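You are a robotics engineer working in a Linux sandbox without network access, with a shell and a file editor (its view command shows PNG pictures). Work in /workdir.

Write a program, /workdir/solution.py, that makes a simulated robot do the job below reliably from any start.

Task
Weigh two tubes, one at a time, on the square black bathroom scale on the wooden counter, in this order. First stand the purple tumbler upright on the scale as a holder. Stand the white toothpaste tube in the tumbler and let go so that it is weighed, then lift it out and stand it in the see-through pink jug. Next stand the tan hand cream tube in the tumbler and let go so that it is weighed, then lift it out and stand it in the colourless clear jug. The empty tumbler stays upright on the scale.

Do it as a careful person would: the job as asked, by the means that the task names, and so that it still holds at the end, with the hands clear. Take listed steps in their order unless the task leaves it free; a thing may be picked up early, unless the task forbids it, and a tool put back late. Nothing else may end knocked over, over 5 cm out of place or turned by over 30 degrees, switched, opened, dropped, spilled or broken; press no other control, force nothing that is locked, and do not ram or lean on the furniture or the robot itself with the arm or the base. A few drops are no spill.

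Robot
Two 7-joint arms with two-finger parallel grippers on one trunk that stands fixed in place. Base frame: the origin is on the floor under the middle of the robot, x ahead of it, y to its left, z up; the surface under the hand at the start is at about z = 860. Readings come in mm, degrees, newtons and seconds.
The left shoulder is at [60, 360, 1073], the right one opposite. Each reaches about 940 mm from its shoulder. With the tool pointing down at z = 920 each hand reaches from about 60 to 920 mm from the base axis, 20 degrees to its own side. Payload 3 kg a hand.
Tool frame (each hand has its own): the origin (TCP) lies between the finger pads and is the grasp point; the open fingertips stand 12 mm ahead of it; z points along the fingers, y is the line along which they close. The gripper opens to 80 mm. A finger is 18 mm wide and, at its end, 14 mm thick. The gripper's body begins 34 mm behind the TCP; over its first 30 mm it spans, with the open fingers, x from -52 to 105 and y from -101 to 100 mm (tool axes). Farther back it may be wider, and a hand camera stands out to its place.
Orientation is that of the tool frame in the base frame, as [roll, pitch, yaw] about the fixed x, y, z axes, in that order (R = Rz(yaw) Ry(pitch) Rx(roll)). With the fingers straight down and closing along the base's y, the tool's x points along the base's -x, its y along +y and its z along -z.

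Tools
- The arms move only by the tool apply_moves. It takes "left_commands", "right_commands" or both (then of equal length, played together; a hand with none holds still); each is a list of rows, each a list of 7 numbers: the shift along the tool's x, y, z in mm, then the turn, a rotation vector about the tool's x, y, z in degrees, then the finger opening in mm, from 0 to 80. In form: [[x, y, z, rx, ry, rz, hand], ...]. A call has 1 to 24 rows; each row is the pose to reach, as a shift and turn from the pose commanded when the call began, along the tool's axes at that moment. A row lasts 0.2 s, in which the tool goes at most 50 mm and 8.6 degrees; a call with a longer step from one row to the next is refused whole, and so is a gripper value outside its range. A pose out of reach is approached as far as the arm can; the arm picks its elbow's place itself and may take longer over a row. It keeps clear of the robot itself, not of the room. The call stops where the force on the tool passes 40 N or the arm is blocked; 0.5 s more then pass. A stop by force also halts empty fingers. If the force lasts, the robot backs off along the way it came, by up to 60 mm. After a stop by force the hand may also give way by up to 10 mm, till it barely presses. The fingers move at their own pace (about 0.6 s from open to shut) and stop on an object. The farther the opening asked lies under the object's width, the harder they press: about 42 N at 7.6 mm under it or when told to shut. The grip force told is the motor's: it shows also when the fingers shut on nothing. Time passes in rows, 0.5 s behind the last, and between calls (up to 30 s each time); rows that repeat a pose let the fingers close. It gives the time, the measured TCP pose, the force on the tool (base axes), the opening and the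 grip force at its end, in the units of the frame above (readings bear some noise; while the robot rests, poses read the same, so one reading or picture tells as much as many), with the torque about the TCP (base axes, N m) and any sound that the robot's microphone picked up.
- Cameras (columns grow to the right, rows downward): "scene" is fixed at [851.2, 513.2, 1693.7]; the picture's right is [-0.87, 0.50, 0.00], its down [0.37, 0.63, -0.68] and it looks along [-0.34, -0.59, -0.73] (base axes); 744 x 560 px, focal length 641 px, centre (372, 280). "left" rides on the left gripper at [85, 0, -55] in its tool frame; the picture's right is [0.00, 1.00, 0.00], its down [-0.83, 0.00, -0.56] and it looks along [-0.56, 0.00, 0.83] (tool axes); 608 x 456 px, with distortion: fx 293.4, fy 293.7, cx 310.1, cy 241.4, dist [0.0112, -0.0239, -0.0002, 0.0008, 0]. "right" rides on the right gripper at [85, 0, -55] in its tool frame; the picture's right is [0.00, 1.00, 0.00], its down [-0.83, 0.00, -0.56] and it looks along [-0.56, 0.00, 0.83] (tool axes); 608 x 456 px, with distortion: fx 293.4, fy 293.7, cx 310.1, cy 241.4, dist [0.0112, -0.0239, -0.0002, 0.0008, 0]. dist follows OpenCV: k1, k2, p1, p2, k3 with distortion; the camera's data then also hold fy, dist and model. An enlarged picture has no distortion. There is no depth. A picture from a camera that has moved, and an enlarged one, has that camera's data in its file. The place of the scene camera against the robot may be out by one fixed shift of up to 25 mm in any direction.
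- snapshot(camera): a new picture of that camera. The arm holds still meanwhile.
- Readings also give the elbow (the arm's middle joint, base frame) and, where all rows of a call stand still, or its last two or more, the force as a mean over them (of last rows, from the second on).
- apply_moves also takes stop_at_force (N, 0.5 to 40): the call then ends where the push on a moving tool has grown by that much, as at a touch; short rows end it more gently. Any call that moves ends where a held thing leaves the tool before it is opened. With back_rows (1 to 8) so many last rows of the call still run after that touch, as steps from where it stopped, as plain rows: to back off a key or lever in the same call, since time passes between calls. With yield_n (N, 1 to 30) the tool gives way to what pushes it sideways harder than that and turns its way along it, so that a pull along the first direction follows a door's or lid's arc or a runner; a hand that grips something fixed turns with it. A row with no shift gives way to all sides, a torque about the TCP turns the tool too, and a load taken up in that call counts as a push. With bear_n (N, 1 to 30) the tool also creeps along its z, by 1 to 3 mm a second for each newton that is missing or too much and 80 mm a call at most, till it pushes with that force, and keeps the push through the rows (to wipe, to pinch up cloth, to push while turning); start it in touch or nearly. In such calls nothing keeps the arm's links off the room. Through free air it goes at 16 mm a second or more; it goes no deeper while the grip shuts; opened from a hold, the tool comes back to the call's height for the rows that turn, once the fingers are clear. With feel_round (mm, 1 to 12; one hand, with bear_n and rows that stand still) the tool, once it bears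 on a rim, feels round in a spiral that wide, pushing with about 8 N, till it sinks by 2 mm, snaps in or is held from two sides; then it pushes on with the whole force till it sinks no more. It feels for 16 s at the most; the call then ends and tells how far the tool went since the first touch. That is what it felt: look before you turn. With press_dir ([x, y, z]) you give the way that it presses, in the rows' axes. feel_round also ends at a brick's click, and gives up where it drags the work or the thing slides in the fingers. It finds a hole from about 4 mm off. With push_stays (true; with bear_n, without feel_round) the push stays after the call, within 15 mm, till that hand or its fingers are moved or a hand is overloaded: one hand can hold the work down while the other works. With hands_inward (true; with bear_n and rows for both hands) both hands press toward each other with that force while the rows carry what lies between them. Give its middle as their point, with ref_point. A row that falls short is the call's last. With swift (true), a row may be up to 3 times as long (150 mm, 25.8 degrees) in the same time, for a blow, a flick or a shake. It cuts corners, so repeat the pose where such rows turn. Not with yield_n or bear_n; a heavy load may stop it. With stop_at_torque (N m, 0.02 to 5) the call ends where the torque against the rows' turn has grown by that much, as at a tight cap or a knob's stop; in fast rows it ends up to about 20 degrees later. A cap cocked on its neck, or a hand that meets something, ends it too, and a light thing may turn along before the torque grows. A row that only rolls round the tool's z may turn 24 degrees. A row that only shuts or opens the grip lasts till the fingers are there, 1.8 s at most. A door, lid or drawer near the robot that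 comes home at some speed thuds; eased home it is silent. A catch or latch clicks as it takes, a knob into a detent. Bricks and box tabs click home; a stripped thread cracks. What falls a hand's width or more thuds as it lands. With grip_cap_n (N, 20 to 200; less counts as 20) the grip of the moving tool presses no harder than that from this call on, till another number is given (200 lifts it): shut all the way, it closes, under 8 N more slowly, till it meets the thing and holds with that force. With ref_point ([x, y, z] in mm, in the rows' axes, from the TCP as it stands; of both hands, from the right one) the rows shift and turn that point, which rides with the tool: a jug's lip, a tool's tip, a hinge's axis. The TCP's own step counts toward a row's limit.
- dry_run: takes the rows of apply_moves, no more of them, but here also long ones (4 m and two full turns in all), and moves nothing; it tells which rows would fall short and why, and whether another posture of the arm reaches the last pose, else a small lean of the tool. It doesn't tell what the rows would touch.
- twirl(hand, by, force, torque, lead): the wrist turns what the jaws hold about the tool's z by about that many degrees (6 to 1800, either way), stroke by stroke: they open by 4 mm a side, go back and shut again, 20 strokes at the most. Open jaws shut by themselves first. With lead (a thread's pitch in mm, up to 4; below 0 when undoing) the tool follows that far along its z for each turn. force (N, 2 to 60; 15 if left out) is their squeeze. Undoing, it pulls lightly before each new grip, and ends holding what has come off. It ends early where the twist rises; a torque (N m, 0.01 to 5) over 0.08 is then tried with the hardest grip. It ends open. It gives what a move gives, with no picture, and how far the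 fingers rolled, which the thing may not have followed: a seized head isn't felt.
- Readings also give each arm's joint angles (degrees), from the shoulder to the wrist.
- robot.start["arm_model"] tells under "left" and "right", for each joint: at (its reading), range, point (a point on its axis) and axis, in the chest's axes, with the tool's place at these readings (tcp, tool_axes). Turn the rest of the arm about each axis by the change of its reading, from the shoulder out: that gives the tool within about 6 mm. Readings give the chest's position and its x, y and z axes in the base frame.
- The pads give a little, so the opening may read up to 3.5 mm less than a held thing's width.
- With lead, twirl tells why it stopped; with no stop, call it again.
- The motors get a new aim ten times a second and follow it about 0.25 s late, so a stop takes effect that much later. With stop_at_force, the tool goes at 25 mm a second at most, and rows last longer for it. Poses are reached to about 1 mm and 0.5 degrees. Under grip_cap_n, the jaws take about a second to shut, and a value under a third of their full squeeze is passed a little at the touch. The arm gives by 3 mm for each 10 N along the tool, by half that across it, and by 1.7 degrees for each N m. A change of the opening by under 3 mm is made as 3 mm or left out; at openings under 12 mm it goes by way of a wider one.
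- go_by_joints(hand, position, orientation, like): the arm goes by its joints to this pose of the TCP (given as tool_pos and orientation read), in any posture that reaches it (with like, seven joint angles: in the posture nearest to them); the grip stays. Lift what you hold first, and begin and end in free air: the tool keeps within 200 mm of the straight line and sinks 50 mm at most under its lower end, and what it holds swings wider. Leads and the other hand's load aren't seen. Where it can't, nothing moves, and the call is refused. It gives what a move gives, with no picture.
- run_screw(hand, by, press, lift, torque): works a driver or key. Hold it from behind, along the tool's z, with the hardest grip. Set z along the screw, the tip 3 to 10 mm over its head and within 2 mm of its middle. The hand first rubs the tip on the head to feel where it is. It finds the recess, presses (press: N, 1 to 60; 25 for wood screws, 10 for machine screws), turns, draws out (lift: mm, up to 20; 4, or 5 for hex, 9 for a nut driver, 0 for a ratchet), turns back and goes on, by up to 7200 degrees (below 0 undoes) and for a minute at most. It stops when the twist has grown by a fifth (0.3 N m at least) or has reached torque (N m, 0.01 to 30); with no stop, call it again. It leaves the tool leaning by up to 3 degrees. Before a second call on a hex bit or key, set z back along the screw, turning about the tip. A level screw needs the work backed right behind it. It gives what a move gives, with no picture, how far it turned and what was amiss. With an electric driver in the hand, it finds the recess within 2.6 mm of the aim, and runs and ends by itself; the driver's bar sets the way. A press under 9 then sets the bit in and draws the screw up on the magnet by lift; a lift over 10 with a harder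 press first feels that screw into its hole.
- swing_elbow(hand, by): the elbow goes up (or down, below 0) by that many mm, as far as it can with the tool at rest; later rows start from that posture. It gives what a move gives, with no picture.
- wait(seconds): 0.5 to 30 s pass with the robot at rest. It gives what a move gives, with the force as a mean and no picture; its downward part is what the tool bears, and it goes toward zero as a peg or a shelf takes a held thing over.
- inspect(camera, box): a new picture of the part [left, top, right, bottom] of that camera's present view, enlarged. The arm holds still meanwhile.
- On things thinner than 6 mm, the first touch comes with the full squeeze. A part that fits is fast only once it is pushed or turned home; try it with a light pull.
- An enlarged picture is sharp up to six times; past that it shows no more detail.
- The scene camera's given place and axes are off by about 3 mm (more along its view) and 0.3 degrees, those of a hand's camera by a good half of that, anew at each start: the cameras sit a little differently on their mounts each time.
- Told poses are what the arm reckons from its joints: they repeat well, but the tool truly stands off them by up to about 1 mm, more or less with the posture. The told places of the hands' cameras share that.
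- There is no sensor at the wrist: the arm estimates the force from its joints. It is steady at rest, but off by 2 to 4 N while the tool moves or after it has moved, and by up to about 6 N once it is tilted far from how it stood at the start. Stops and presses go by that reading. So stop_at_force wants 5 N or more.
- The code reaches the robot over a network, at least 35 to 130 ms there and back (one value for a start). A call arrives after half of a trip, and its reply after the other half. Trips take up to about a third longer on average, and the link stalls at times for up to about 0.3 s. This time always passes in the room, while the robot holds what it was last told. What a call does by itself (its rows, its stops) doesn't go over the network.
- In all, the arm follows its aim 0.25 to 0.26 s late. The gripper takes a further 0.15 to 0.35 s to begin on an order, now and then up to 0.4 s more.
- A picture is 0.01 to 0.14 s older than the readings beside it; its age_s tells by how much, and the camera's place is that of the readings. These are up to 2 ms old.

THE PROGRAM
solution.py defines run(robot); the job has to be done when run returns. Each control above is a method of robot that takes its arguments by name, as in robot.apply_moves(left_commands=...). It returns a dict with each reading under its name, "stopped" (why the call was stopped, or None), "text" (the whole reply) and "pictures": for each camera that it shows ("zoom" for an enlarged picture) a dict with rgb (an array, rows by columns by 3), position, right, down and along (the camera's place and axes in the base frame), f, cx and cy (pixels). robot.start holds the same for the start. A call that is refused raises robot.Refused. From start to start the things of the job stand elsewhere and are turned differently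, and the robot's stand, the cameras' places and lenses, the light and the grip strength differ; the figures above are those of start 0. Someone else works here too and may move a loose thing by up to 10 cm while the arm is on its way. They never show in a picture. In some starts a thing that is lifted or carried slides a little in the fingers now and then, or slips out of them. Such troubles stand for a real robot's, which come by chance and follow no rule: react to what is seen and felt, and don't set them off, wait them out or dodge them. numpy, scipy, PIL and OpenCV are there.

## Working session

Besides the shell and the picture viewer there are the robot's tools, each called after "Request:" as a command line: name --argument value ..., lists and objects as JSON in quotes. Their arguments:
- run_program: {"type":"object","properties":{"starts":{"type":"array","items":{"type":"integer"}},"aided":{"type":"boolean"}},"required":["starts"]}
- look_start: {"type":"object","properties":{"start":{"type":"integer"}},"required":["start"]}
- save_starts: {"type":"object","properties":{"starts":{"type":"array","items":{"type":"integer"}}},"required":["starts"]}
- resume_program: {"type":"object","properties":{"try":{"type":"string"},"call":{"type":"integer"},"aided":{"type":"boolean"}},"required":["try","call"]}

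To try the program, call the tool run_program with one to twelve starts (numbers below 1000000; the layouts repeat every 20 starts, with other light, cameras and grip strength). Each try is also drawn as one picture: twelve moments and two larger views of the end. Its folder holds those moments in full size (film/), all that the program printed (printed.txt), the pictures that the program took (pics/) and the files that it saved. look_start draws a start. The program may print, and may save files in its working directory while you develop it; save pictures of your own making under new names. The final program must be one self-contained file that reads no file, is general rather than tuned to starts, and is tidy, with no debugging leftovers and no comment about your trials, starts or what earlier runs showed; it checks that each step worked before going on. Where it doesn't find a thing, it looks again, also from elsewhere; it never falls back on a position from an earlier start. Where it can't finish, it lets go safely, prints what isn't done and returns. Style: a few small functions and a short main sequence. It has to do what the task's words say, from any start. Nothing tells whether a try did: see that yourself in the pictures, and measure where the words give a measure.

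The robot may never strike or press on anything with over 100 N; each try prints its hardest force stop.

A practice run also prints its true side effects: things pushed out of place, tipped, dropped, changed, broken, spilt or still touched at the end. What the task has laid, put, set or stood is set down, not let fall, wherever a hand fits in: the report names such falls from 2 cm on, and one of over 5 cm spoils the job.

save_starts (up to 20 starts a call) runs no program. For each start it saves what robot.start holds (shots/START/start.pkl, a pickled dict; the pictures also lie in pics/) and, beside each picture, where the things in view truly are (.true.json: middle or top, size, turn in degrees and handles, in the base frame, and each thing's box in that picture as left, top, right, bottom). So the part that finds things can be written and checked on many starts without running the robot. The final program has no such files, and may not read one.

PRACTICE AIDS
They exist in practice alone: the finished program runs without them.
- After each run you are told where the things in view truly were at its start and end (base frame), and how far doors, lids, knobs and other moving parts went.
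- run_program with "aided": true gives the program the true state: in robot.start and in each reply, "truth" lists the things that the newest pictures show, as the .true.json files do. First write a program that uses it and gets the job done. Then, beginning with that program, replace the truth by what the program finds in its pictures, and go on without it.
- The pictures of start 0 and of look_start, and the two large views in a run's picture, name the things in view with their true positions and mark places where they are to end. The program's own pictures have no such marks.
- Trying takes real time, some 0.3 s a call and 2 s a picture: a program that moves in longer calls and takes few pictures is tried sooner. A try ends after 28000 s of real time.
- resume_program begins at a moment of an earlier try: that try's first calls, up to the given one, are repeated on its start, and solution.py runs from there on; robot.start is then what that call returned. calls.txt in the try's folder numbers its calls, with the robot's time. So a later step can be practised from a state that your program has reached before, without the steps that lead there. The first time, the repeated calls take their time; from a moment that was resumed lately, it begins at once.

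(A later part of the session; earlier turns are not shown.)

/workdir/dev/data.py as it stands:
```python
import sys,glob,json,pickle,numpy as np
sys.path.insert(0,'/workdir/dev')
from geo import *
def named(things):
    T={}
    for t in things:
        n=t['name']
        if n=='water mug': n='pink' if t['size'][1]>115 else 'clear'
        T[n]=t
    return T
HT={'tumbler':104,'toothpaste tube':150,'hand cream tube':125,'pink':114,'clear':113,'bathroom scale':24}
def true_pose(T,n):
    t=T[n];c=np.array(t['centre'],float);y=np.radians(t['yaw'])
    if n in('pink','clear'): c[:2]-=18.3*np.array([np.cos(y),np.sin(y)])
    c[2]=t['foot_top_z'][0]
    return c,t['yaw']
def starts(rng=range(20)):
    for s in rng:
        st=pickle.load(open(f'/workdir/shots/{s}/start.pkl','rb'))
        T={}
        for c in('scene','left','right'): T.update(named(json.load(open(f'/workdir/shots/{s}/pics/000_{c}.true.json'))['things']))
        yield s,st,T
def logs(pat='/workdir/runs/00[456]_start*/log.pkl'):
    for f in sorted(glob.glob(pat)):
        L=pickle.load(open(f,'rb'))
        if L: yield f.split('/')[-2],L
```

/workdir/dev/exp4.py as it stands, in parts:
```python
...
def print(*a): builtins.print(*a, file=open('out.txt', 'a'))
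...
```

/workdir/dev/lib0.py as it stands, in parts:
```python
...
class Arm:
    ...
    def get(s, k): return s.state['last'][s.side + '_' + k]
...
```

View /workdir/view/a.png

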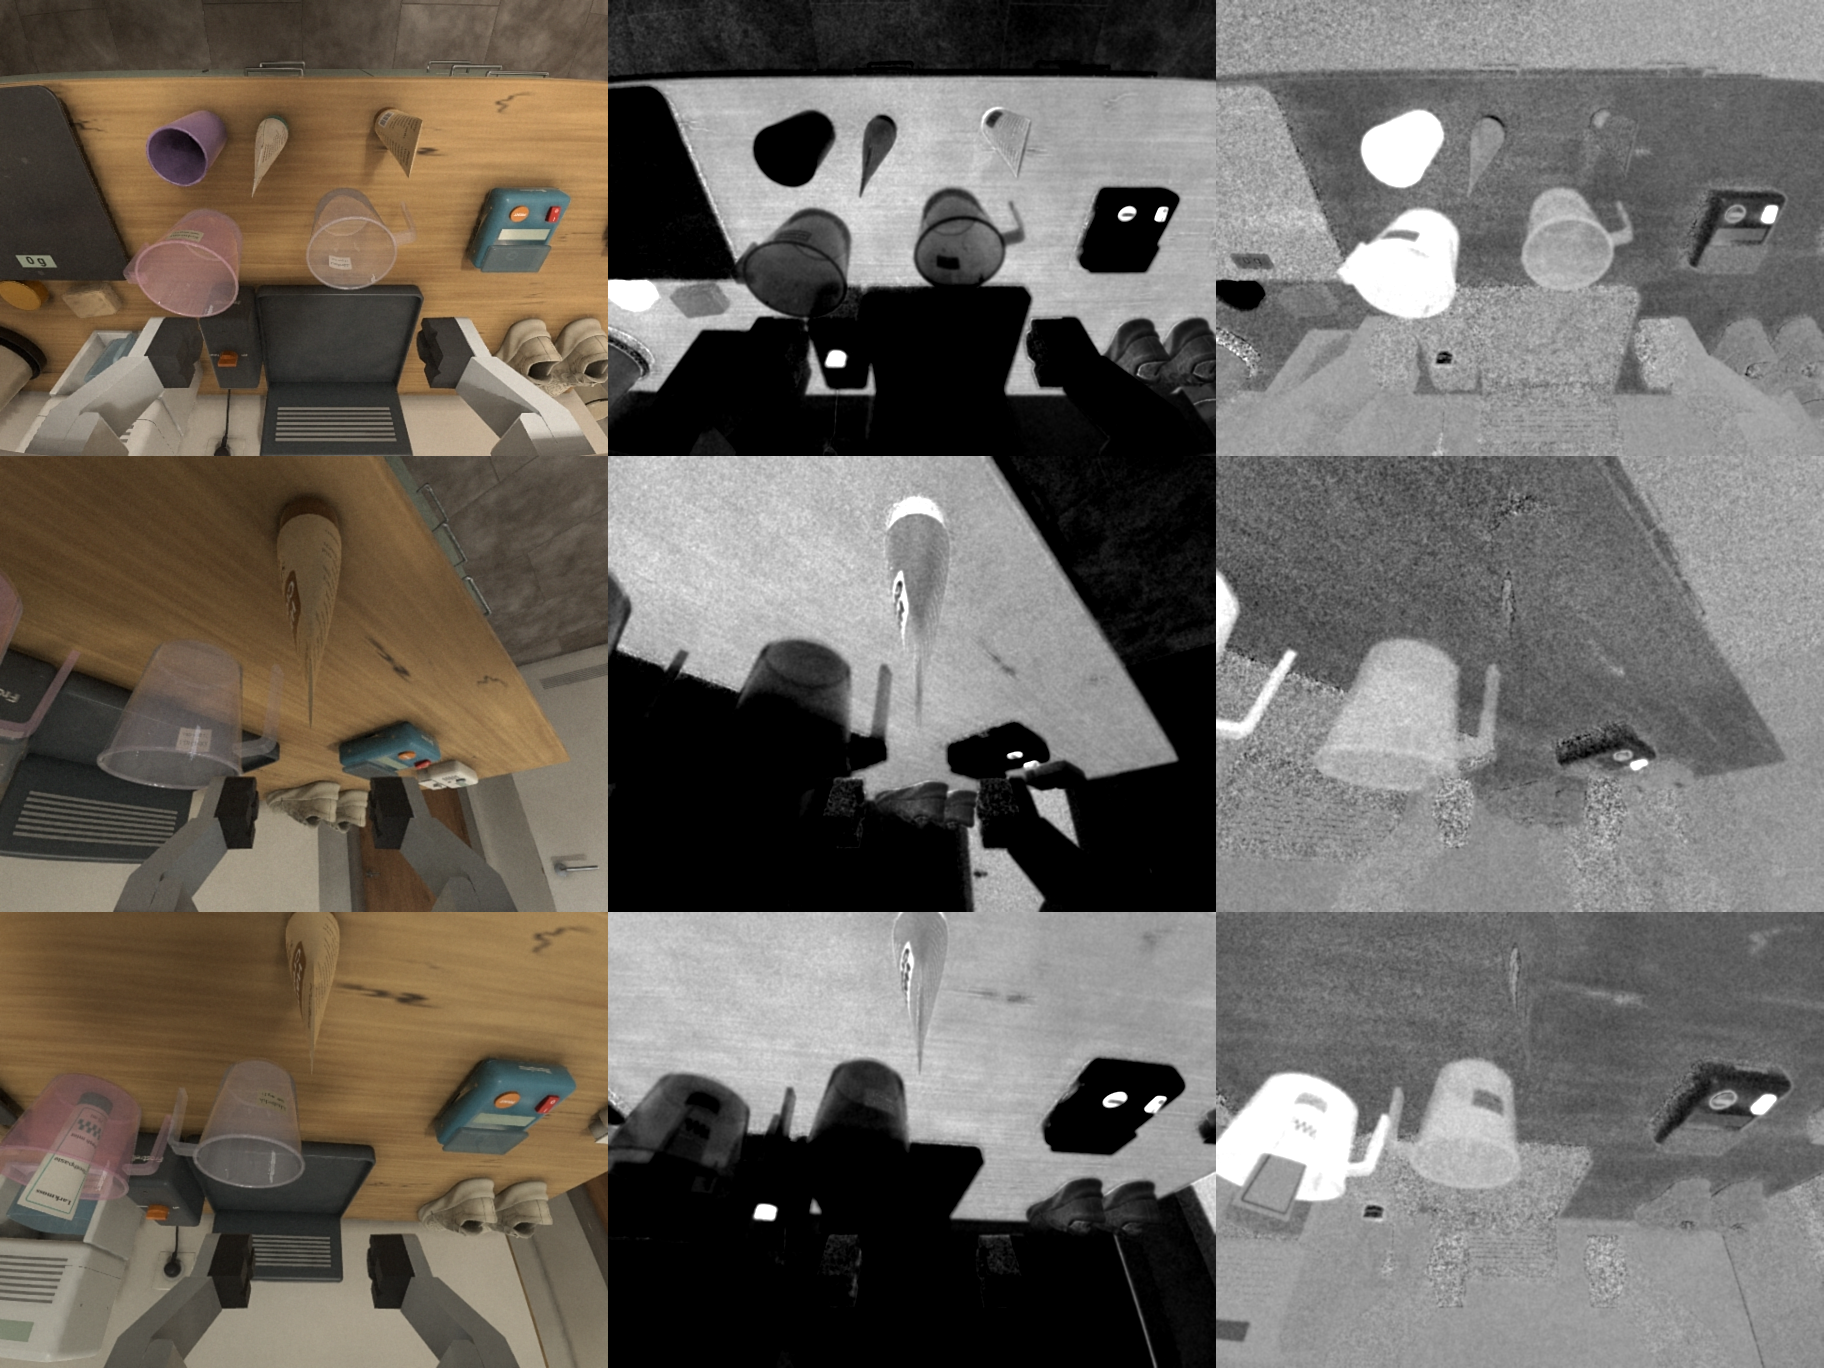

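```bash
cd /workdir; mkdir -p src; cat > src/a_head.py <<'E'
"""Weigh two tubes in a tumbler on the bathroom scale and stand each in its jug.

Lengths are in mm and angles in degrees. A thing is found by matching its
outline and colours to the hand cameras' pictures, and is looked at again
before it is gripped and after it is let go.
"""
from collections import namedtuple

import cv2
import numpy as np
from scipy.spatial.transform import Rotation

COUNTER = 860.0
UP = np.array([0.0, 0.0, 1.0])
RANDOM = np.random.default_rng(0)

# Bounds on (brightness, red over blue, magenta), in logarithms against the wood.
COLOURS = {
    "wood": ((-0.9, -0.1, -0.06), (0.6, 0.15, 0.06)),
    "black": ((-2.0, -0.65, 0.03), (-0.3, -0.33, 0.22)),
    "purple": ((-2.0, -0.9, 0.36), (0.8, -0.35, 1.2)),
    "pink": ((-0.6, -0.6, 0.23), (0.9, -0.1, 0.45)),
    "clear": ((-0.6, -0.65, 0.11), (0.9, -0.15, 0.24)),
    "white": ((-0.5, -0.65, 0.0), (1.2, -0.22, 0.17)),
    "teal": ((-2.0, -2.0, -2.0), (0.5, -0.35, -0.1)),
    "tan": ((-0.8, -0.3, -0.02), (0.7, 0.25, 0.12)),
    "brown": ((-2.0, 0.0, 0.0), (-0.45, 0.7, 0.25)),
}


class Pose(namedtuple("Pose", "place axes")):
    """An origin and a rotation matrix, or a stack of them."""

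    def __matmul__(self, other):
        return Pose(self.place + self.axes @ other.place, self.axes @ other.axes)

    def inverse(self):
        return Pose(-self.place @ self.axes, self.axes.T)

    def carry(self, points):
        return self.place + np.asarray(points) @ self.axes.T

    def shifted(self, by):
        return Pose(self.place + by, self.axes)


def turn(order, *angles):
    angles = np.stack(np.broadcast_arrays(*angles), -1)
    return Rotation.from_euler(order, angles, degrees=True).as_matrix()


def unit(vectors):
    return vectors / (np.linalg.norm(vectors, axis=-1, keepdims=True) + 1e-9)


def grid(*ranges):
    return np.stack(np.meshgrid(*ranges, indexing="ij"), -1).reshape(-1, len(ranges))


def tilt(pose):
    return np.degrees(np.arccos(np.clip(pose.axes[2, 2], -1, 1)))

E
cat > src/b_see.py <<'E'

# ---------------------------------------------------------------- seeing

class Thing:
    """A solid of level sections (height, half width, half depth) over its foot."""

    def __init__(self, name, sections, colour, cap=None, squareness=2):
        self.name, self.colour, self.cap = name, colour, cap
        self.sections = np.array(sections, float)
        self.height, self.radius = self.sections[-1, :2]
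        self.pose = None
        angles = np.linspace(0, 2 * np.pi, 2000, endpoint=False)
        circle = np.stack([np.cos(angles), np.sin(angles)], -1)[::50]
        self.circle = circle / np.linalg.norm(circle, squareness, axis=1, keepdims=True)
        levels = np.linspace(0.03, 0.97, 16) * self.height
        self.skin, self.normals = map(np.array, zip(*[self.ring(z)[:2] for z in levels]))
        ends = [(0, -1), (self.height, 1)] + ([(self.sections[1, 0], -1)] if cap else [])
        self.rims = [np.vstack(part) for part in zip(*[
            (*[v[1::2] for v in self.ring(z)], np.tile(UP * side, (20, 1))) for z, side in ends])]

    def ring(self, z):
        """Points, outward normals and tangents round the section at this height."""
        def points(level):
            size = [np.interp(level, self.sections[:, 0], self.sections[:, k]) for k in (1, 2)]
            return np.column_stack([self.circle * size, np.full(len(self.circle), level)])
        here = points(z)
        tangents = unit(np.roll(here, -1, 0) - np.roll(here, 1, 0))
        return here, unit(np.cross(tangents, points(z + 1) - points(z - 1))), tangents

    def outline(self, eyes):
        """Outline points seen from each eye, their outward directions, and which exist."""
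        facing = np.einsum("nc,kmc->nkm", eyes, self.normals, optimize=True) > (self.skin * self.normals).sum(-1)
        flips = np.concatenate([facing & ~np.roll(facing, way, 2) for way in (1, -1)], 1)
        level, side = np.arange(flips.shape[1]) % len(self.skin), flips.argmax(2)
        rim, normals, tangents, ends = self.rims
        sight = eyes[:, None] - rim
        rim_shows = ((sight * normals).sum(-1) > 0) != ((sight * ends).sum(-1) > 0)
        outward = unit(np.cross(tangents, sight))
        outward *= np.sign((outward * (normals + ends)).sum(-1, keepdims=True))
        return (np.concatenate([self.skin[level, side], np.broadcast_to(rim, sight.shape)], 1),
                np.concatenate([self.normals[level, side], outward], 1),
                np.concatenate([flips.any(2), rim_shows], 1))


class View:
    """One picture, undistorted and split into colour layers."""

    def __init__(self, picture):
        self.eye = np.array(picture["position"], float)
        self.axes = np.array([picture[k] for k in ("right", "down", "along")], float)
        self.focal = np.array([picture["f"], picture.get("fy", picture["f"])])
        self.centre = np.array([picture["cx"], picture["cy"]]) - 0.5
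        lens = np.array([[self.focal[0], 0, self.centre[0]], [0, self.focal[1], self.centre[1]], [0, 0, 1]])
        rgb = cv2.undistort(np.float32(picture["rgb"]), lens, np.array(picture.get("dist", [0.0] * 5)))
        mix = np.float32([[1 / 3, 1, 1], [1 / 3, 0, -2], [1 / 3, -1, 1]])
        colour = np.log(cv2.GaussianBlur(rgb, (0, 0), 0.7) + 14) @ mix
        wood = (abs(colour[..., 1] - 0.85) < 0.35) & (abs(colour[..., 2] + 0.15) < 0.15) & (colour[..., 0] > 4)
        self.colour = colour - np.float32(np.median(colour[wood], 0) if wood.sum() > 500 else (4.8, 0.65, -0.14))
        self.depth = np.full(rgb.shape[:2], 1e4, np.float32)
        self.layers = {}

    def layer(self, name, blur):
        """The weighted colours ("edges") or the likeness to a named colour, blurred."""
        if (name, blur) not in self.layers:
            if name == "edges":
                image = self.colour * np.float32([0.35, 1, 1])
            else:
                low, high = np.float32(COLOURS[name])
                beyond = np.maximum(np.maximum(low - self.colour, self.colour - high), 0)
                image = np.exp(-((beyond / np.float32([0.2, 0.06, 0.04])) ** 2).sum(-1))
            self.layers[name, blur] = cv2.GaussianBlur(image, (0, 0), blur) if blur else image
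        return self.layers[name, blur]

    def pixels(self, seen):
        return np.float32(seen[..., :2] / np.maximum(seen[..., 2:], 1) * self.focal + self.centre)

    def read(self, image, seen):
        return cv2.remap(image, self.pixels(seen), None, cv2.INTER_LINEAR)

    def shows(self, seen):
        return (seen[..., 2] > 20) & (self.read(self.depth, seen) > seen[..., 2])

    def hide(self, points, hole=None):
        """Note that a solid with these corners hides what lies behind it."""
        mask = np.zeros(self.depth.shape, np.uint8)
        for corners, value in ((points, 1), (hole, 0)):
            if corners is not None:
                seen = (corners.reshape(-1, 3) - self.eye) @ self.axes.T
                cv2.fillConvexPoly(mask, cv2.convexHull(np.int32(self.pixels(seen).clip(-2e3, 2e3))), value)
        near = ((points.reshape(-1, 3) - self.eye) @ self.axes[2]).min()
        if near > 20:
            self.depth[cv2.dilate(mask, np.ones((5, 5), np.uint8)) > 0] = near


def match(thing, poses, view, reach):
    """For each pose, the evidence for it in a view, and how much of the thing shows there."""
    axes = np.float32(view.axes @ poses.axes).transpose(0, 2, 1)
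    foot = np.float32((poses.place - view.eye) @ view.axes.T)[:, None]
    eyes = -(foot * axes).sum(-1)
    blur = int(np.clip(0.5 * reach * view.focal[0] / np.median(np.linalg.norm(eyes, axis=1)), 0, 6))
    points, outward, exists = thing.outline(eyes)
    inside, outside = (np.float32(points + way * reach * outward) @ axes + foot for way in (-1, 1))
    edges = view.layer("edges", blur)
    contrast = np.linalg.norm(view.read(edges, inside) - view.read(edges, outside), axis=-1)
    own = view.read(view.layer(thing.colour, blur), inside)
    if thing.cap:
        own = np.maximum(own, view.read(view.layer(thing.cap, blur), inside))
    shown = exists & view.shows(inside) & view.shows(outside)
    count = exists.sum(1) + 1
    evidence = (shown * (contrast / (contrast + 0.1) * (0.3 + 0.7 * own) - 0.3)).sum(1) / count
    for colour, levels in ((thing.colour, slice(3, None, 3)), (thing.cap, slice(0, 2))):
        if colour:
            points, normals = (v[levels, ::4].reshape(-1, 3) for v in (thing.skin, thing.normals))
            seen = np.float32(points) @ axes + foot
            weight = np.maximum((unit(eyes[:, None] - points) * normals).sum(-1) - 0.15, 0) * view.shows(seen)
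            likeness = view.read(view.layer(colour, blur), seen)
            evidence += 0.25 * (weight * (likeness - 0.6)).sum(1) / (weight.sum(1) + 0.03 * len(points))
    return evidence, shown.sum(1) / count


def evidence(thing, poses, views, reach):
    batches = [Pose(poses.place[i:i + 2000], poses.axes[i:i + 2000]) for i in range(0, len(poses.place), 2000)]
    return np.concatenate([sum(match(thing, batch, view, reach)[0] for view in views) for batch in batches])


def refine(thing, pose, views, freedom, reaches=(4, 3, 2, 1.5, 1, 1, 1)):
    """Improve a pose by ever smaller shifts and turns; freedom has a column for each way."""
    middle = UP * thing.height / 2
    for reach in reaches:
        steps = RANDOM.normal(size=(150, freedom.shape[1])) @ freedom.T * reach * RANDOM.random((150, 1))
        steps[0] = 0
        axes = Rotation.from_rotvec(steps[:, 3:], degrees=True).as_matrix() @ pose.axes
        poses = Pose(pose.carry(middle) + steps[:, :3] - axes @ middle, axes)
        best = evidence(thing, poses, views, reach).argmax()
        pose = Pose(poses.place[best], poses.axes[best])
    return pose


def quality(thing, pose, views):
    """Evidence per share of the thing that shows: near 0 for a chance match."""
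    one = Pose(pose.place[None], pose.axes[None])
    total, shown = np.sum([match(thing, one, view, 1.5) for view in views], 0)[:, 0]
    return total / max(shown, 0.4 * len(views))


LEVEL = np.diag([1.5, 1.5, 0, 0, 0, 4.0])
FREE = np.diag([1.0, 1.0, 1.0, 1.2, 1.2, 3.0])


def search(thing, guesses, views, freedom=LEVEL, tries=6):
    """The best pose near any of the guesses, and its quality."""
    scores = evidence(thing, guesses, views, 5)
    found = []
    while len(found) < tries and scores.max() > -9:
        best = Pose(*(part[scores.argmax()] for part in guesses))
        alike = np.abs(np.abs(guesses.axes) - np.abs(best.axes)).max((1, 2)) < 0.5
        scores[alike & (np.linalg.norm(guesses.place - best.place, axis=1) < 20)] = -9
        found.append(refine(thing, best, views, freedom))
    poses = Pose(*map(np.array, zip(*found)))
    best = found[evidence(thing, poses, views, 1.5).argmax()]
    return best, quality(thing, best, views)

E
cat > dev/psee.py <<'E'
from data import *
import time
exec(open('/workdir/src/a_head.py').read()+open('/workdir/src/b_see.py').read())
def mk():
    return {'tumbler':Thing('tumbler',[(0,23,23),(8,26,26),(104,30,30)],'purple'),
    'toothpaste tube':Thing('tp',[(0,17.5,17.5),(18,17.5,17.5),(20,18.5,18.5),(150,27,.7)],'white','teal'),
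    'hand cream tube':Thing('hc',[(0,17,17),(18,17,17),(20,19,19),(125,27,.7)],'tan','brown'),
    'pink':Thing('pink',[(0,47,47),(114,63.5,63.5)],'pink'),
    'clear':Thing('clear',[(0,39,39),(113,53.5,53.5)],'clear'),
    'bathroom scale':Thing('scale',[(0,150,150),(24,150,150)],'black',squareness=20)}
TH=mk()
def fingers(view,read,side):
    tool=Pose(np.array(read[side+'_tool_pos']),Rot.from_euler('xyz',read[side+'_orientation'],degrees=True).as_matrix())
    o=read[side+'_opening']/2
    for s in(1,-1):
        view.hide(tool.carry(np.vstack([grid([-10,10],[s*o,s*(o+14)],[11,-9]),grid([-12,12],[s*(o+5),s*(o+26)],[-38])])))
def mkview(pic,read,side):
    v=View(pic);fingers(v,read,side);return v
def surveys():
    for name,L in logs('/workdir/runs/00[45]_start*/log.pkl'):
        es=[e for e in L if e['tag']=='survey' and e['cam']!='scene']
        if es: yield name,[mkview(e['pic'],e['read'],e['cam']) for e in es],es[-1]['truth']
def yawof(p): return np.degrees(np.arctan2(p.axes[1,0],p.axes[0,0]))
def standing(xy,yaws,z=860):
    g=grid(np.arange(len(xy)),yaws)
    return Pose(np.column_stack([xy[g[:,0].astype(int)],np.full(len(g),z)]),turn('Z',g[:,1]))
E
cat > dev/t1.py <<'E'
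from psee import *
xy=grid(np.arange(400,900,8.),np.arange(-250,450,8.))
for name,V,T in surveys():
    out=[];t0=time.time()
    for n,th in TH.items():
        if n=='bathroom scale': G=standing(grid(np.arange(500,800,8.),np.arange(-480,-150,8.)),[0.])
        else: G=standing(xy,np.arange(0,180,30.) if th.cap else [0.])
        p,q=search(th,G,V)
        c,y=true_pose(T,n)
        far=np.linalg.norm(G.place[:,:2]-c[:2],axis=1)>30
        p2,q2=search(th,Pose(G.place[far],G.axes[far]),V,tries=3) if 0 else (p,0)
        out.append(f"{n[:4]} {p.place[0]-c[0]:4.1f} {p.place[1]-c[1]:4.1f}"+(f" {(yawof(p)-y+90)%180-90:3.0f}" if th.cap else '')+f" q{q:.2f}")
    print(name[4:],' | '.join(out),f'{time.time()-t0:.0f}s',flush=True)
E
cd dev; python3 t1.py
```

```text
start3 tumb -3.0  0.3 q0.41 | toot -1.5  0.7   1 q0.46 | hand -1.6  2.0   6 q0.33 | pink -2.9  0.9 q0.28 | clea -1.0 -1.5 q0.21 | bath 15.7 -11.7 q0.14 8s
start4 tumb -3.7 -2.1 q0.41 | toot -3.0 -1.7  -5 q0.39 | hand  0.2 -3.1   3 q0.27 | pink  1.2 -0.6 q0.29 | clea -1.3 -3.5 q0.25 | bath 26.3 -22.2 q0.09 7s
start5 tumb -2.2  1.5 q0.44 | toot -2.0  2.0  -8 q0.39 | hand -0.9  0.0   4 q0.29 | pink -3.5  2.0 q0.26 | clea  2.2  0.3 q0.23 | bath  6.8 -121.0 q0.05 8s
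start6 tumb  1.5 -2.5 q0.44 | toot  2.2 -1.3   0 q0.47 | hand  1.7 -0.9   4 q0.33 | pink  4.6  0.2 q0.26 | clea  2.3 -2.6 q0.26 | bath 10.4 -5.3 q0.10 8s
start1 tumb  0.7 -2.1 q0.47 | toot  2.2 -0.9   1 q0.59 | hand  1.3 -0.2   0 q0.40 | pink  1.5 -1.7 q0.32 | clea  2.0 -0.6 q0.27 | bath  9.2 -3.5 q0.09 8s
start10 tumb -0.6  0.0 q0.44 | toot  0.7  0.7  -0 q0.53 | hand  0.5  1.0  -0 q0.41 | pink  2.8  1.3 q0.27 | clea  3.4  2.7 q0.25 | bath  7.2 -1.1 q0.09 8s
start11 tumb  0.8  2.3 q0.42 | toot  1.3  0.8   1 q0.32 | hand -33.7 -160.1  30 q0.19 | pink  0.4  2.3 q0.27 | clea  0.4  0.9 q0.28 | bath  3.6 -2.4 q0.17 8s
start12 tumb -0.2 -1.8 q0.49 | toot -1.7 -1.5   3 q0.52 | hand  0.2 -2.1  -1 q0.41 | pink -1.4  0.3 q0.29 | clea -1.6 -3.2 q0.29 | bath  0.8 -6.4 q0.10 8s
start13 tumb -1.9  1.7 q0.40 | toot -1.2  0.5   1 q0.41 | hand  1.4  2.8   3 q0.32 | pink  5.1  1.9 q0.31 | clea  4.4  3.3 q0.21 | bath  7.9 -0.2 q0.10 8s
start14 tumb -0.6 -0.8 q0.43 | toot -0.1 -0.9   1 q0.47 | hand -13.2  6.4 -21 q0.09 | pink  0.6 -1.6 q0.25 | clea  1.3 -1.0 q0.25 | bath  9.5 -6.3 q0.14 8s
start16 tumb -0.7 -0.3 q0.44 | toot -0.8  0.4   1 q0.52 | hand -1.1 -1.2  -1 q0.23 | pink  2.1 -0.8 q0.23 | clea  2.8  2.4 q0.19 | bath 10.0 -1.9 q0.18 7s
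start19 tumb  2.0  0.2 q0.32 | toot  0.9  0.6  -3 q0.32 | hand  2.1  0.5   0 q0.31 | pink  0.9  1.0 q0.29 | clea  3.2 -0.4 q0.23 | bath  3.6 -10.0 q0.16 7s
start2 tumb -1.8 -0.8 q0.44 | toot -1.1 -0.2  -6 q0.44 | hand  0.4 -0.9  -0 q0.34 | pink  1.5 -0.4 q0.28 | clea  3.7  1.1 q0.23 | bath  5.9 -124.1 q0.08 8s
start7 tumb  0.6 -1.3 q0.45 | toot  1.5 -0.5  -0 q0.50 | hand  0.2  0.3  -1 q0.30 | pink  1.2  0.1 q0.26 | clea  1.6 -1.7 q0.25 | bath -5.7 -15.9 q0.15 8s
start8 tumb -0.3  0.1 q0.49 | toot  1.2  0.5   1 q0.55 | hand  0.7  1.1   2 q0.36 | pink  0.2 -0.7 q0.28 | clea  1.7 -1.4 q0.28 | bath -3.9 -36.2 q0.19 8s
start9 tumb  0.1  0.4 q0.44 | toot  0.9  0.2   1 q0.58 | hand  0.2  0.7  -6 q0.35 | pink  0.3 -0.6 q0.31 | clea  0.4 -2.3 q0.26 | bath 22.9 -23.9 q0.14 7s
```

```bash
cd /workdir && ls -la . dev src runs | head -120 && cat src/a_head.py src/b_see.py
```

```text
.:
total 44
drwxr-xr-x  9 agent agent 4096 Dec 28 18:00 .
drwxr-xr-x 22 root  root  4096 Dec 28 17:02 ..
drwxr-xr-x  2 agent agent 4096 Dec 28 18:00 dev
drwxr-xr-x  2 agent agent 4096 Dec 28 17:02 pics
drwxr-xr-x 27 agent agent 4096 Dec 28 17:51 runs
drwxr-xr-x 22 agent agent 4096 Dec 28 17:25 shots
-rw-r--r--  1 agent agent 6774 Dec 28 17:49 solution.py
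drwxr-xr-x  2 agent agent 4096 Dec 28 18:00 src
drwxr-xr-x  3 agent agent 4096 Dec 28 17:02 start0
drwxr-xr-x  2 agent agent 4096 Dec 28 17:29 view

dev:
total 68
drwxr-xr-x 2 agent agent 4096 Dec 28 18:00 .
drwxr-xr-x 9 agent agent 4096 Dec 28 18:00 ..
-rw-r--r-- 1 agent agent  703 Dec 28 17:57 ch.py
-rw-r--r-- 1 agent agent 2503 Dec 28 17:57 col.py
-rw-r--r-- 1 agent agent 1014 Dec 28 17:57 data.py
-rw-r--r-- 1 agent agent 3539 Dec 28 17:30 exp2.py
-rw-r--r-- 1 agent agent 4730 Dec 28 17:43 exp3.py
-rw-r--r-- 1 agent agent 4913 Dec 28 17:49 exp4.py
-rw-r--r-- 1 agent agent 1221 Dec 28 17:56 geo.py
-rw-r--r-- 1 agent agent 1861 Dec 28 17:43 lib0.py
-rw-r--r-- 1 agent agent  574 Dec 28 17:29 mont.py
-rw-r--r-- 1 agent agent 1490 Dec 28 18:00 psee.py
-rw-r--r-- 1 agent agent  452 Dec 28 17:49 slides.py
-rw-r--r-- 1 agent agent 1073 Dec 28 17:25 summ.py
-rw-r--r-- 1 agent agent  735 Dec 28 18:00 t1.py

runs:
total 108
drwxr-xr-x 27 agent agent 4096 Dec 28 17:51 .
drwxr-xr-x  9 agent agent 4096 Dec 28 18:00 ..
drwxr-xr-x  4 agent agent 4096 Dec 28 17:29 002_start0
drwxr-xr-x  4 agent agent 4096 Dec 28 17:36 003_start0
drwxr-xr-x  4 agent agent 4096 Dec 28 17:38 004_start1
drwxr-xr-x  4 agent agent 4096 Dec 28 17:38 004_start2
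drwxr-xr-x  4 agent agent 4096 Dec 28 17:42 004_start3
drwxr-xr-x  4 agent agent 4096 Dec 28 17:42 004_start4
drwxr-xr-x  4 agent agent 4096 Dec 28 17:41 004_start5
drwxr-xr-x  4 agent agent 4096 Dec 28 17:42 004_start6
drwxr-xr-x  4 agent agent 4096 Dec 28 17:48 005_start1
drwxr-xr-x  4 agent agent 4096 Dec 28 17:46 005_start10
drwxr-xr-x  4 agent agent 4096 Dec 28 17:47 005_start11
drwxr-xr-x  4 agent agent 4096 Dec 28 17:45 005_start12
drwxr-xr-x  4 agent agent 4096 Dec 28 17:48 005_start13
drwxr-xr-x  4 agent agent 4096 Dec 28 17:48 005_start14
drwxr-xr-x  4 agent agent 4096 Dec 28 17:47 005_start16
drwxr-xr-x  4 agent agent 4096 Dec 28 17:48 005_start19
drwxr-xr-x  4 agent agent 4096 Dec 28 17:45 005_start2
drwxr-xr-x  4 agent agent 4096 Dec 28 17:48 005_start7
drwxr-xr-x  4 agent agent 4096 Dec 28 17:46 005_start8
drwxr-xr-x  4 agent agent 4096 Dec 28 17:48 005_start9
drwxr-xr-x  4 agent agent 4096 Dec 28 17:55 006_start10
drwxr-xr-x  4 agent agent 4096 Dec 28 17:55 006_start2
drwxr-xr-x  4 agent agent 4096 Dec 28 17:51 006_start5
drwxr-xr-x  4 agent agent 4096 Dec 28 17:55 006_start6
drwxr-xr-x  4 agent agent 4096 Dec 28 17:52 006_start8

src:
total 24
drwxr-xr-x 2 agent agent 4096 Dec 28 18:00 .
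drwxr-xr-x 9 agent agent 4096 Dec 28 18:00 ..
-rw-r--r-- 1 agent agent 1982 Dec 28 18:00 a_head.py
-rw-r--r-- 1 agent agent 8799 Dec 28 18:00 b_see.py
"""Weigh two tubes in a tumbler on the bathroom scale and stand each in its jug.

Lengths are in mm and angles in degrees. A thing is found by matching its
outline and colours to the hand cameras' pictures, and is looked at again
before it is gripped and after it is let go.
"""
from collections import namedtuple

import cv2
import numpy as np
from scipy.spatial.transform import Rotation

COUNTER = 860.0
UP = np.array([0.0, 0.0, 1.0])
RANDOM = np.random.default_rng(0)

# Bounds on (brightness, red over blue, magenta), in logarithms against the wood.
COLOURS = {
    "wood": ((-0.9, -0.1, -0.06), (0.6, 0.15, 0.06)),
    "black": ((-2.0, -0.65, 0.03), (-0.3, -0.33, 0.22)),
    "purple": ((-2.0, -0.9, 0.36), (0.8, -0.35, 1.2)),
    "pink": ((-0.6, -0.6, 0.23), (0.9, -0.1, 0.45)),
    "clear": ((-0.6, -0.65, 0.11), (0.9, -0.15, 0.24)),
    "white": ((-0.5, -0.65, 0.0), (1.2, -0.22, 0.17)),
    "teal": ((-2.0, -2.0, -2.0), (0.5, -0.35, -0.1)),
    "tan": ((-0.8, -0.3, -0.02), (0.7, 0.25, 0.12)),
    "brown": ((-2.0, 0.0, 0.0), (-0.45, 0.7, 0.25)),
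}


class Pose(namedtuple("Pose", "place axes")):
    """An origin and a rotation matrix, or a stack of them."""

    def __matmul__(self, other):
        return Pose(self.place + self.axes @ other.place, self.axes @ other.axes)

    def inverse(self):
        return Pose(-self.place @ self.axes, self.axes.T)

    def carry(self, points):
        return self.place + np.asarray(points) @ self.axes.T

    def shifted(self, by):
        return Pose(self.place + by, self.axes)


def turn(order, *angles):
    angles = np.stack(np.broadcast_arrays(*angles), -1)
    return Rotation.from_euler(order, angles, degrees=True).as_matrix()


def unit(vectors):
    return vectors / (np.linalg.norm(vectors, axis=-1, keepdims=True) + 1e-9)


def grid(*ranges):
    return np.stack(np.meshgrid(*ranges, indexing="ij"), -1).reshape(-1, len(ranges))


def tilt(pose):
    return np.degrees(np.arccos(np.clip(pose.axes[2, 2], -1, 1)))


# ---------------------------------------------------------------- seeing

class Thing:
    """A solid of level sections (height, half width, half depth) over its foot."""

    def __init__(self, name, sections, colour, cap=None, squareness=2):
        self.name, self.colour, self.cap = name, colour, cap
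        self.sections = np.array(sections, float)
        self.height, self.radius = self.sections[-1, :2]
        self.pose = None
        angles = np.linspace(0, 2 * np.pi, 2000, endpoint=False)
        circle = np.stack([np.cos(angles), np.sin(angles)], -1)[::50]
        self.circle = circle / np.linalg.norm(circle, squareness, axis=1, keepdims=True)
        levels = np.linspace(0.03, 0.97, 16) * self.height
        self.skin, self.normals = map(np.array, zip(*[self.ring(z)[:2] for z in levels]))
        ends = [(0, -1), (self.height, 1)] + ([(self.sections[1, 0], -1)] if cap else [])
        self.rims = [np.vstack(part) for part in zip(*[
            (*[v[1::2] for v in self.ring(z)], np.tile(UP * side, (20, 1))) for z, side in ends])]

    def ring(self, z):
        """Points, outward normals and tangents round the section at this height."""
        def points(level):
            size = [np.interp(level, self.sections[:, 0], self.sections[:, k]) for k in (1, 2)]
            return np.column_stack([self.circle * size, np.full(len(self.circle), level)])
        here = points(z)
        tangents = unit(np.roll(here, -1, 0) - np.roll(here, 1, 0))
        return here, unit(np.cross(tangents, points(z + 1) - points(z - 1))), tangents

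    def outline(self, eyes):
        """Outline points seen from each eye, their outward directions, and which exist."""
        facing = np.einsum("nc,kmc->nkm", eyes, self.normals, optimize=True) > (self.skin * self.normals).sum(-1)
        flips = np.concatenate([facing & ~np.roll(facing, way, 2) for way in (1, -1)], 1)
        level, side = np.arange(flips.shape[1]) % len(self.skin), flips.argmax(2)
        rim, normals, tangents, ends = self.rims
        sight = eyes[:, None] - rim
        rim_shows = ((sight * normals).sum(-1) > 0) != ((sight * ends).sum(-1) > 0)
        outward = unit(np.cross(tangents, sight))
        outward *= np.sign((outward * (normals + ends)).sum(-1, keepdims=True))
        return (np.concatenate([self.skin[level, side], np.broadcast_to(rim, sight.shape)], 1),
                np.concatenate([self.normals[level, side], outward], 1),
                np.concatenate([flips.any(2), rim_shows], 1))


class View:
    """One picture, undistorted and split into colour layers."""

    def __init__(self, picture):
        self.eye = np.array(picture["position"], float)
        self.axes = np.array([picture[k] for k in ("right", "down", "along")], float)
        self.focal = np.array([picture["f"], picture.get("fy", picture["f"])])
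        self.centre = np.array([picture["cx"], picture["cy"]]) - 0.5
        lens = np.array([[self.focal[0], 0, self.centre[0]], [0, self.focal[1], self.centre[1]], [0, 0, 1]])
        rgb = cv2.undistort(np.float32(picture["rgb"]), lens, np.array(picture.get("dist", [0.0] * 5)))
        mix = np.float32([[1 / 3, 1, 1], [1 / 3, 0, -2], [1 / 3, -1, 1]])
        colour = np.log(cv2.GaussianBlur(rgb, (0, 0), 0.7) + 14) @ mix
        wood = (abs(colour[..., 1] - 0.85) < 0.35) & (abs(colour[..., 2] + 0.15) < 0.15) & (colour[..., 0] > 4)
        self.colour = colour - np.float32(np.median(colour[wood], 0) if wood.sum() > 500 else (4.8, 0.65, -0.14))
        self.depth = np.full(rgb.shape[:2], 1e4, np.float32)
        self.layers = {}

    def layer(self, name, blur):
        """The weighted colours ("edges") or the likeness to a named colour, blurred."""
        if (name, blur) not in self.layers:
            if name == "edges":
                image = self.colour * np.float32([0.35, 1, 1])
            else:
                low, high = np.float32(COLOURS[name])
                beyond = np.maximum(np.maximum(low - self.colour, self.colour - high), 0)
                image = np.exp(-((beyond / np.float32([0.2, 0.06, 0.04])) ** 2).sum(-1))
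            self.layers[name, blur] = cv2.GaussianBlur(image, (0, 0), blur) if blur else image
        return self.layers[name, blur]

    def pixels(self, seen):
        return np.float32(seen[..., :2] / np.maximum(seen[..., 2:], 1) * self.focal + self.centre)

    def read(self, image, seen):
        return cv2.remap(image, self.pixels(seen), None, cv2.INTER_LINEAR)

    def shows(self, seen):
        return (seen[..., 2] > 20) & (self.read(self.depth, seen) > seen[..., 2])

    def hide(self, points, hole=None):
        """Note that a solid with these corners hides what lies behind it."""
        mask = np.zeros(self.depth.shape, np.uint8)
        for corners, value in ((points, 1), (hole, 0)):
            if corners is not None:
                seen = (corners.reshape(-1, 3) - self.eye) @ self.axes.T
                cv2.fillConvexPoly(mask, cv2.convexHull(np.int32(self.pixels(seen).clip(-2e3, 2e3))), value)
        near = ((points.reshape(-1, 3) - self.eye) @ self.axes[2]).min()
        if near > 20:
            self.depth[cv2.dilate(mask, np.ones((5, 5), np.uint8)) > 0] = near


def match(thing, poses, view, reach):
    """For each pose, the evidence for it in a view, and how much of the thing shows there."""
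    axes = np.float32(view.axes @ poses.axes).transpose(0, 2, 1)
    foot = np.float32((poses.place - view.eye) @ view.axes.T)[:, None]
    eyes = -(foot * axes).sum(-1)
    blur = int(np.clip(0.5 * reach * view.focal[0] / np.median(np.linalg.norm(eyes, axis=1)), 0, 6))
    points, outward, exists = thing.outline(eyes)
    inside, outside = (np.float32(points + way * reach * outward) @ axes + foot for way in (-1, 1))
    edges = view.layer("edges", blur)
    contrast = np.linalg.norm(view.read(edges, inside) - view.read(edges, outside), axis=-1)
    own = view.read(view.layer(thing.colour, blur), inside)
    if thing.cap:
        own = np.maximum(own, view.read(view.layer(thing.cap, blur), inside))
    shown = exists & view.shows(inside) & view.shows(outside)
    count = exists.sum(1) + 1
    evidence = (shown * (contrast / (contrast + 0.1) * (0.3 + 0.7 * own) - 0.3)).sum(1) / count
    for colour, levels in ((thing.colour, slice(3, None, 3)), (thing.cap, slice(0, 2))):
        if colour:
            points, normals = (v[levels, ::4].reshape(-1, 3) for v in (thing.skin, thing.normals))
            seen = np.float32(points) @ axes + foot
            weight = np.maximum((unit(eyes[:, None] - points) * normals).sum(-1) - 0.15, 0) * view.shows(seen)
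            likeness = view.read(view.layer(colour, blur), seen)
            evidence += 0.25 * (weight * (likeness - 0.6)).sum(1) / (weight.sum(1) + 0.03 * len(points))
    return evidence, shown.sum(1) / count


def evidence(thing, poses, views, reach):
    batches = [Pose(poses.place[i:i + 2000], poses.axes[i:i + 2000]) for i in range(0, len(poses.place), 2000)]
    return np.concatenate([sum(match(thing, batch, view, reach)[0] for view in views) for batch in batches])


def refine(thing, pose, views, freedom, reaches=(4, 3, 2, 1.5, 1, 1, 1)):
    """Improve a pose by ever smaller shifts and turns; freedom has a column for each way."""
    middle = UP * thing.height / 2
    for reach in reaches:
        steps = RANDOM.normal(size=(150, freedom.shape[1])) @ freedom.T * reach * RANDOM.random((150, 1))
        steps[0] = 0
        axes = Rotation.from_rotvec(steps[:, 3:], degrees=True).as_matrix() @ pose.axes
        poses = Pose(pose.carry(middle) + steps[:, :3] - axes @ middle, axes)
        best = evidence(thing, poses, views, reach).argmax()
        pose = Pose(poses.place[best], poses.axes[best])
    return pose


def quality(thing, pose, views):
    """Evidence per share of the thing that shows: near 0 for a chance match."""
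    one = Pose(pose.place[None], pose.axes[None])
    total, shown = np.sum([match(thing, one, view, 1.5) for view in views], 0)[:, 0]
    return total / max(shown, 0.4 * len(views))


LEVEL = np.diag([1.5, 1.5, 0, 0, 0, 4.0])
FREE = np.diag([1.0, 1.0, 1.0, 1.2, 1.2, 3.0])


def search(thing, guesses, views, freedom=LEVEL, tries=6):
    """The best pose near any of the guesses, and its quality."""
    scores = evidence(thing, guesses, views, 5)
    found = []
    while len(found) < tries and scores.max() > -9:
        best = Pose(*(part[scores.argmax()] for part in guesses))
        alike = np.abs(np.abs(guesses.axes) - np.abs(best.axes)).max((1, 2)) < 0.5
        scores[alike & (np.linalg.norm(guesses.place - best.place, axis=1) < 20)] = -9
        found.append(refine(thing, best, views, freedom))
    poses = Pose(*map(np.array, zip(*found)))
    best = found[evidence(thing, poses, views, 1.5).argmax()]
    return best, quality(thing, best, views)
```

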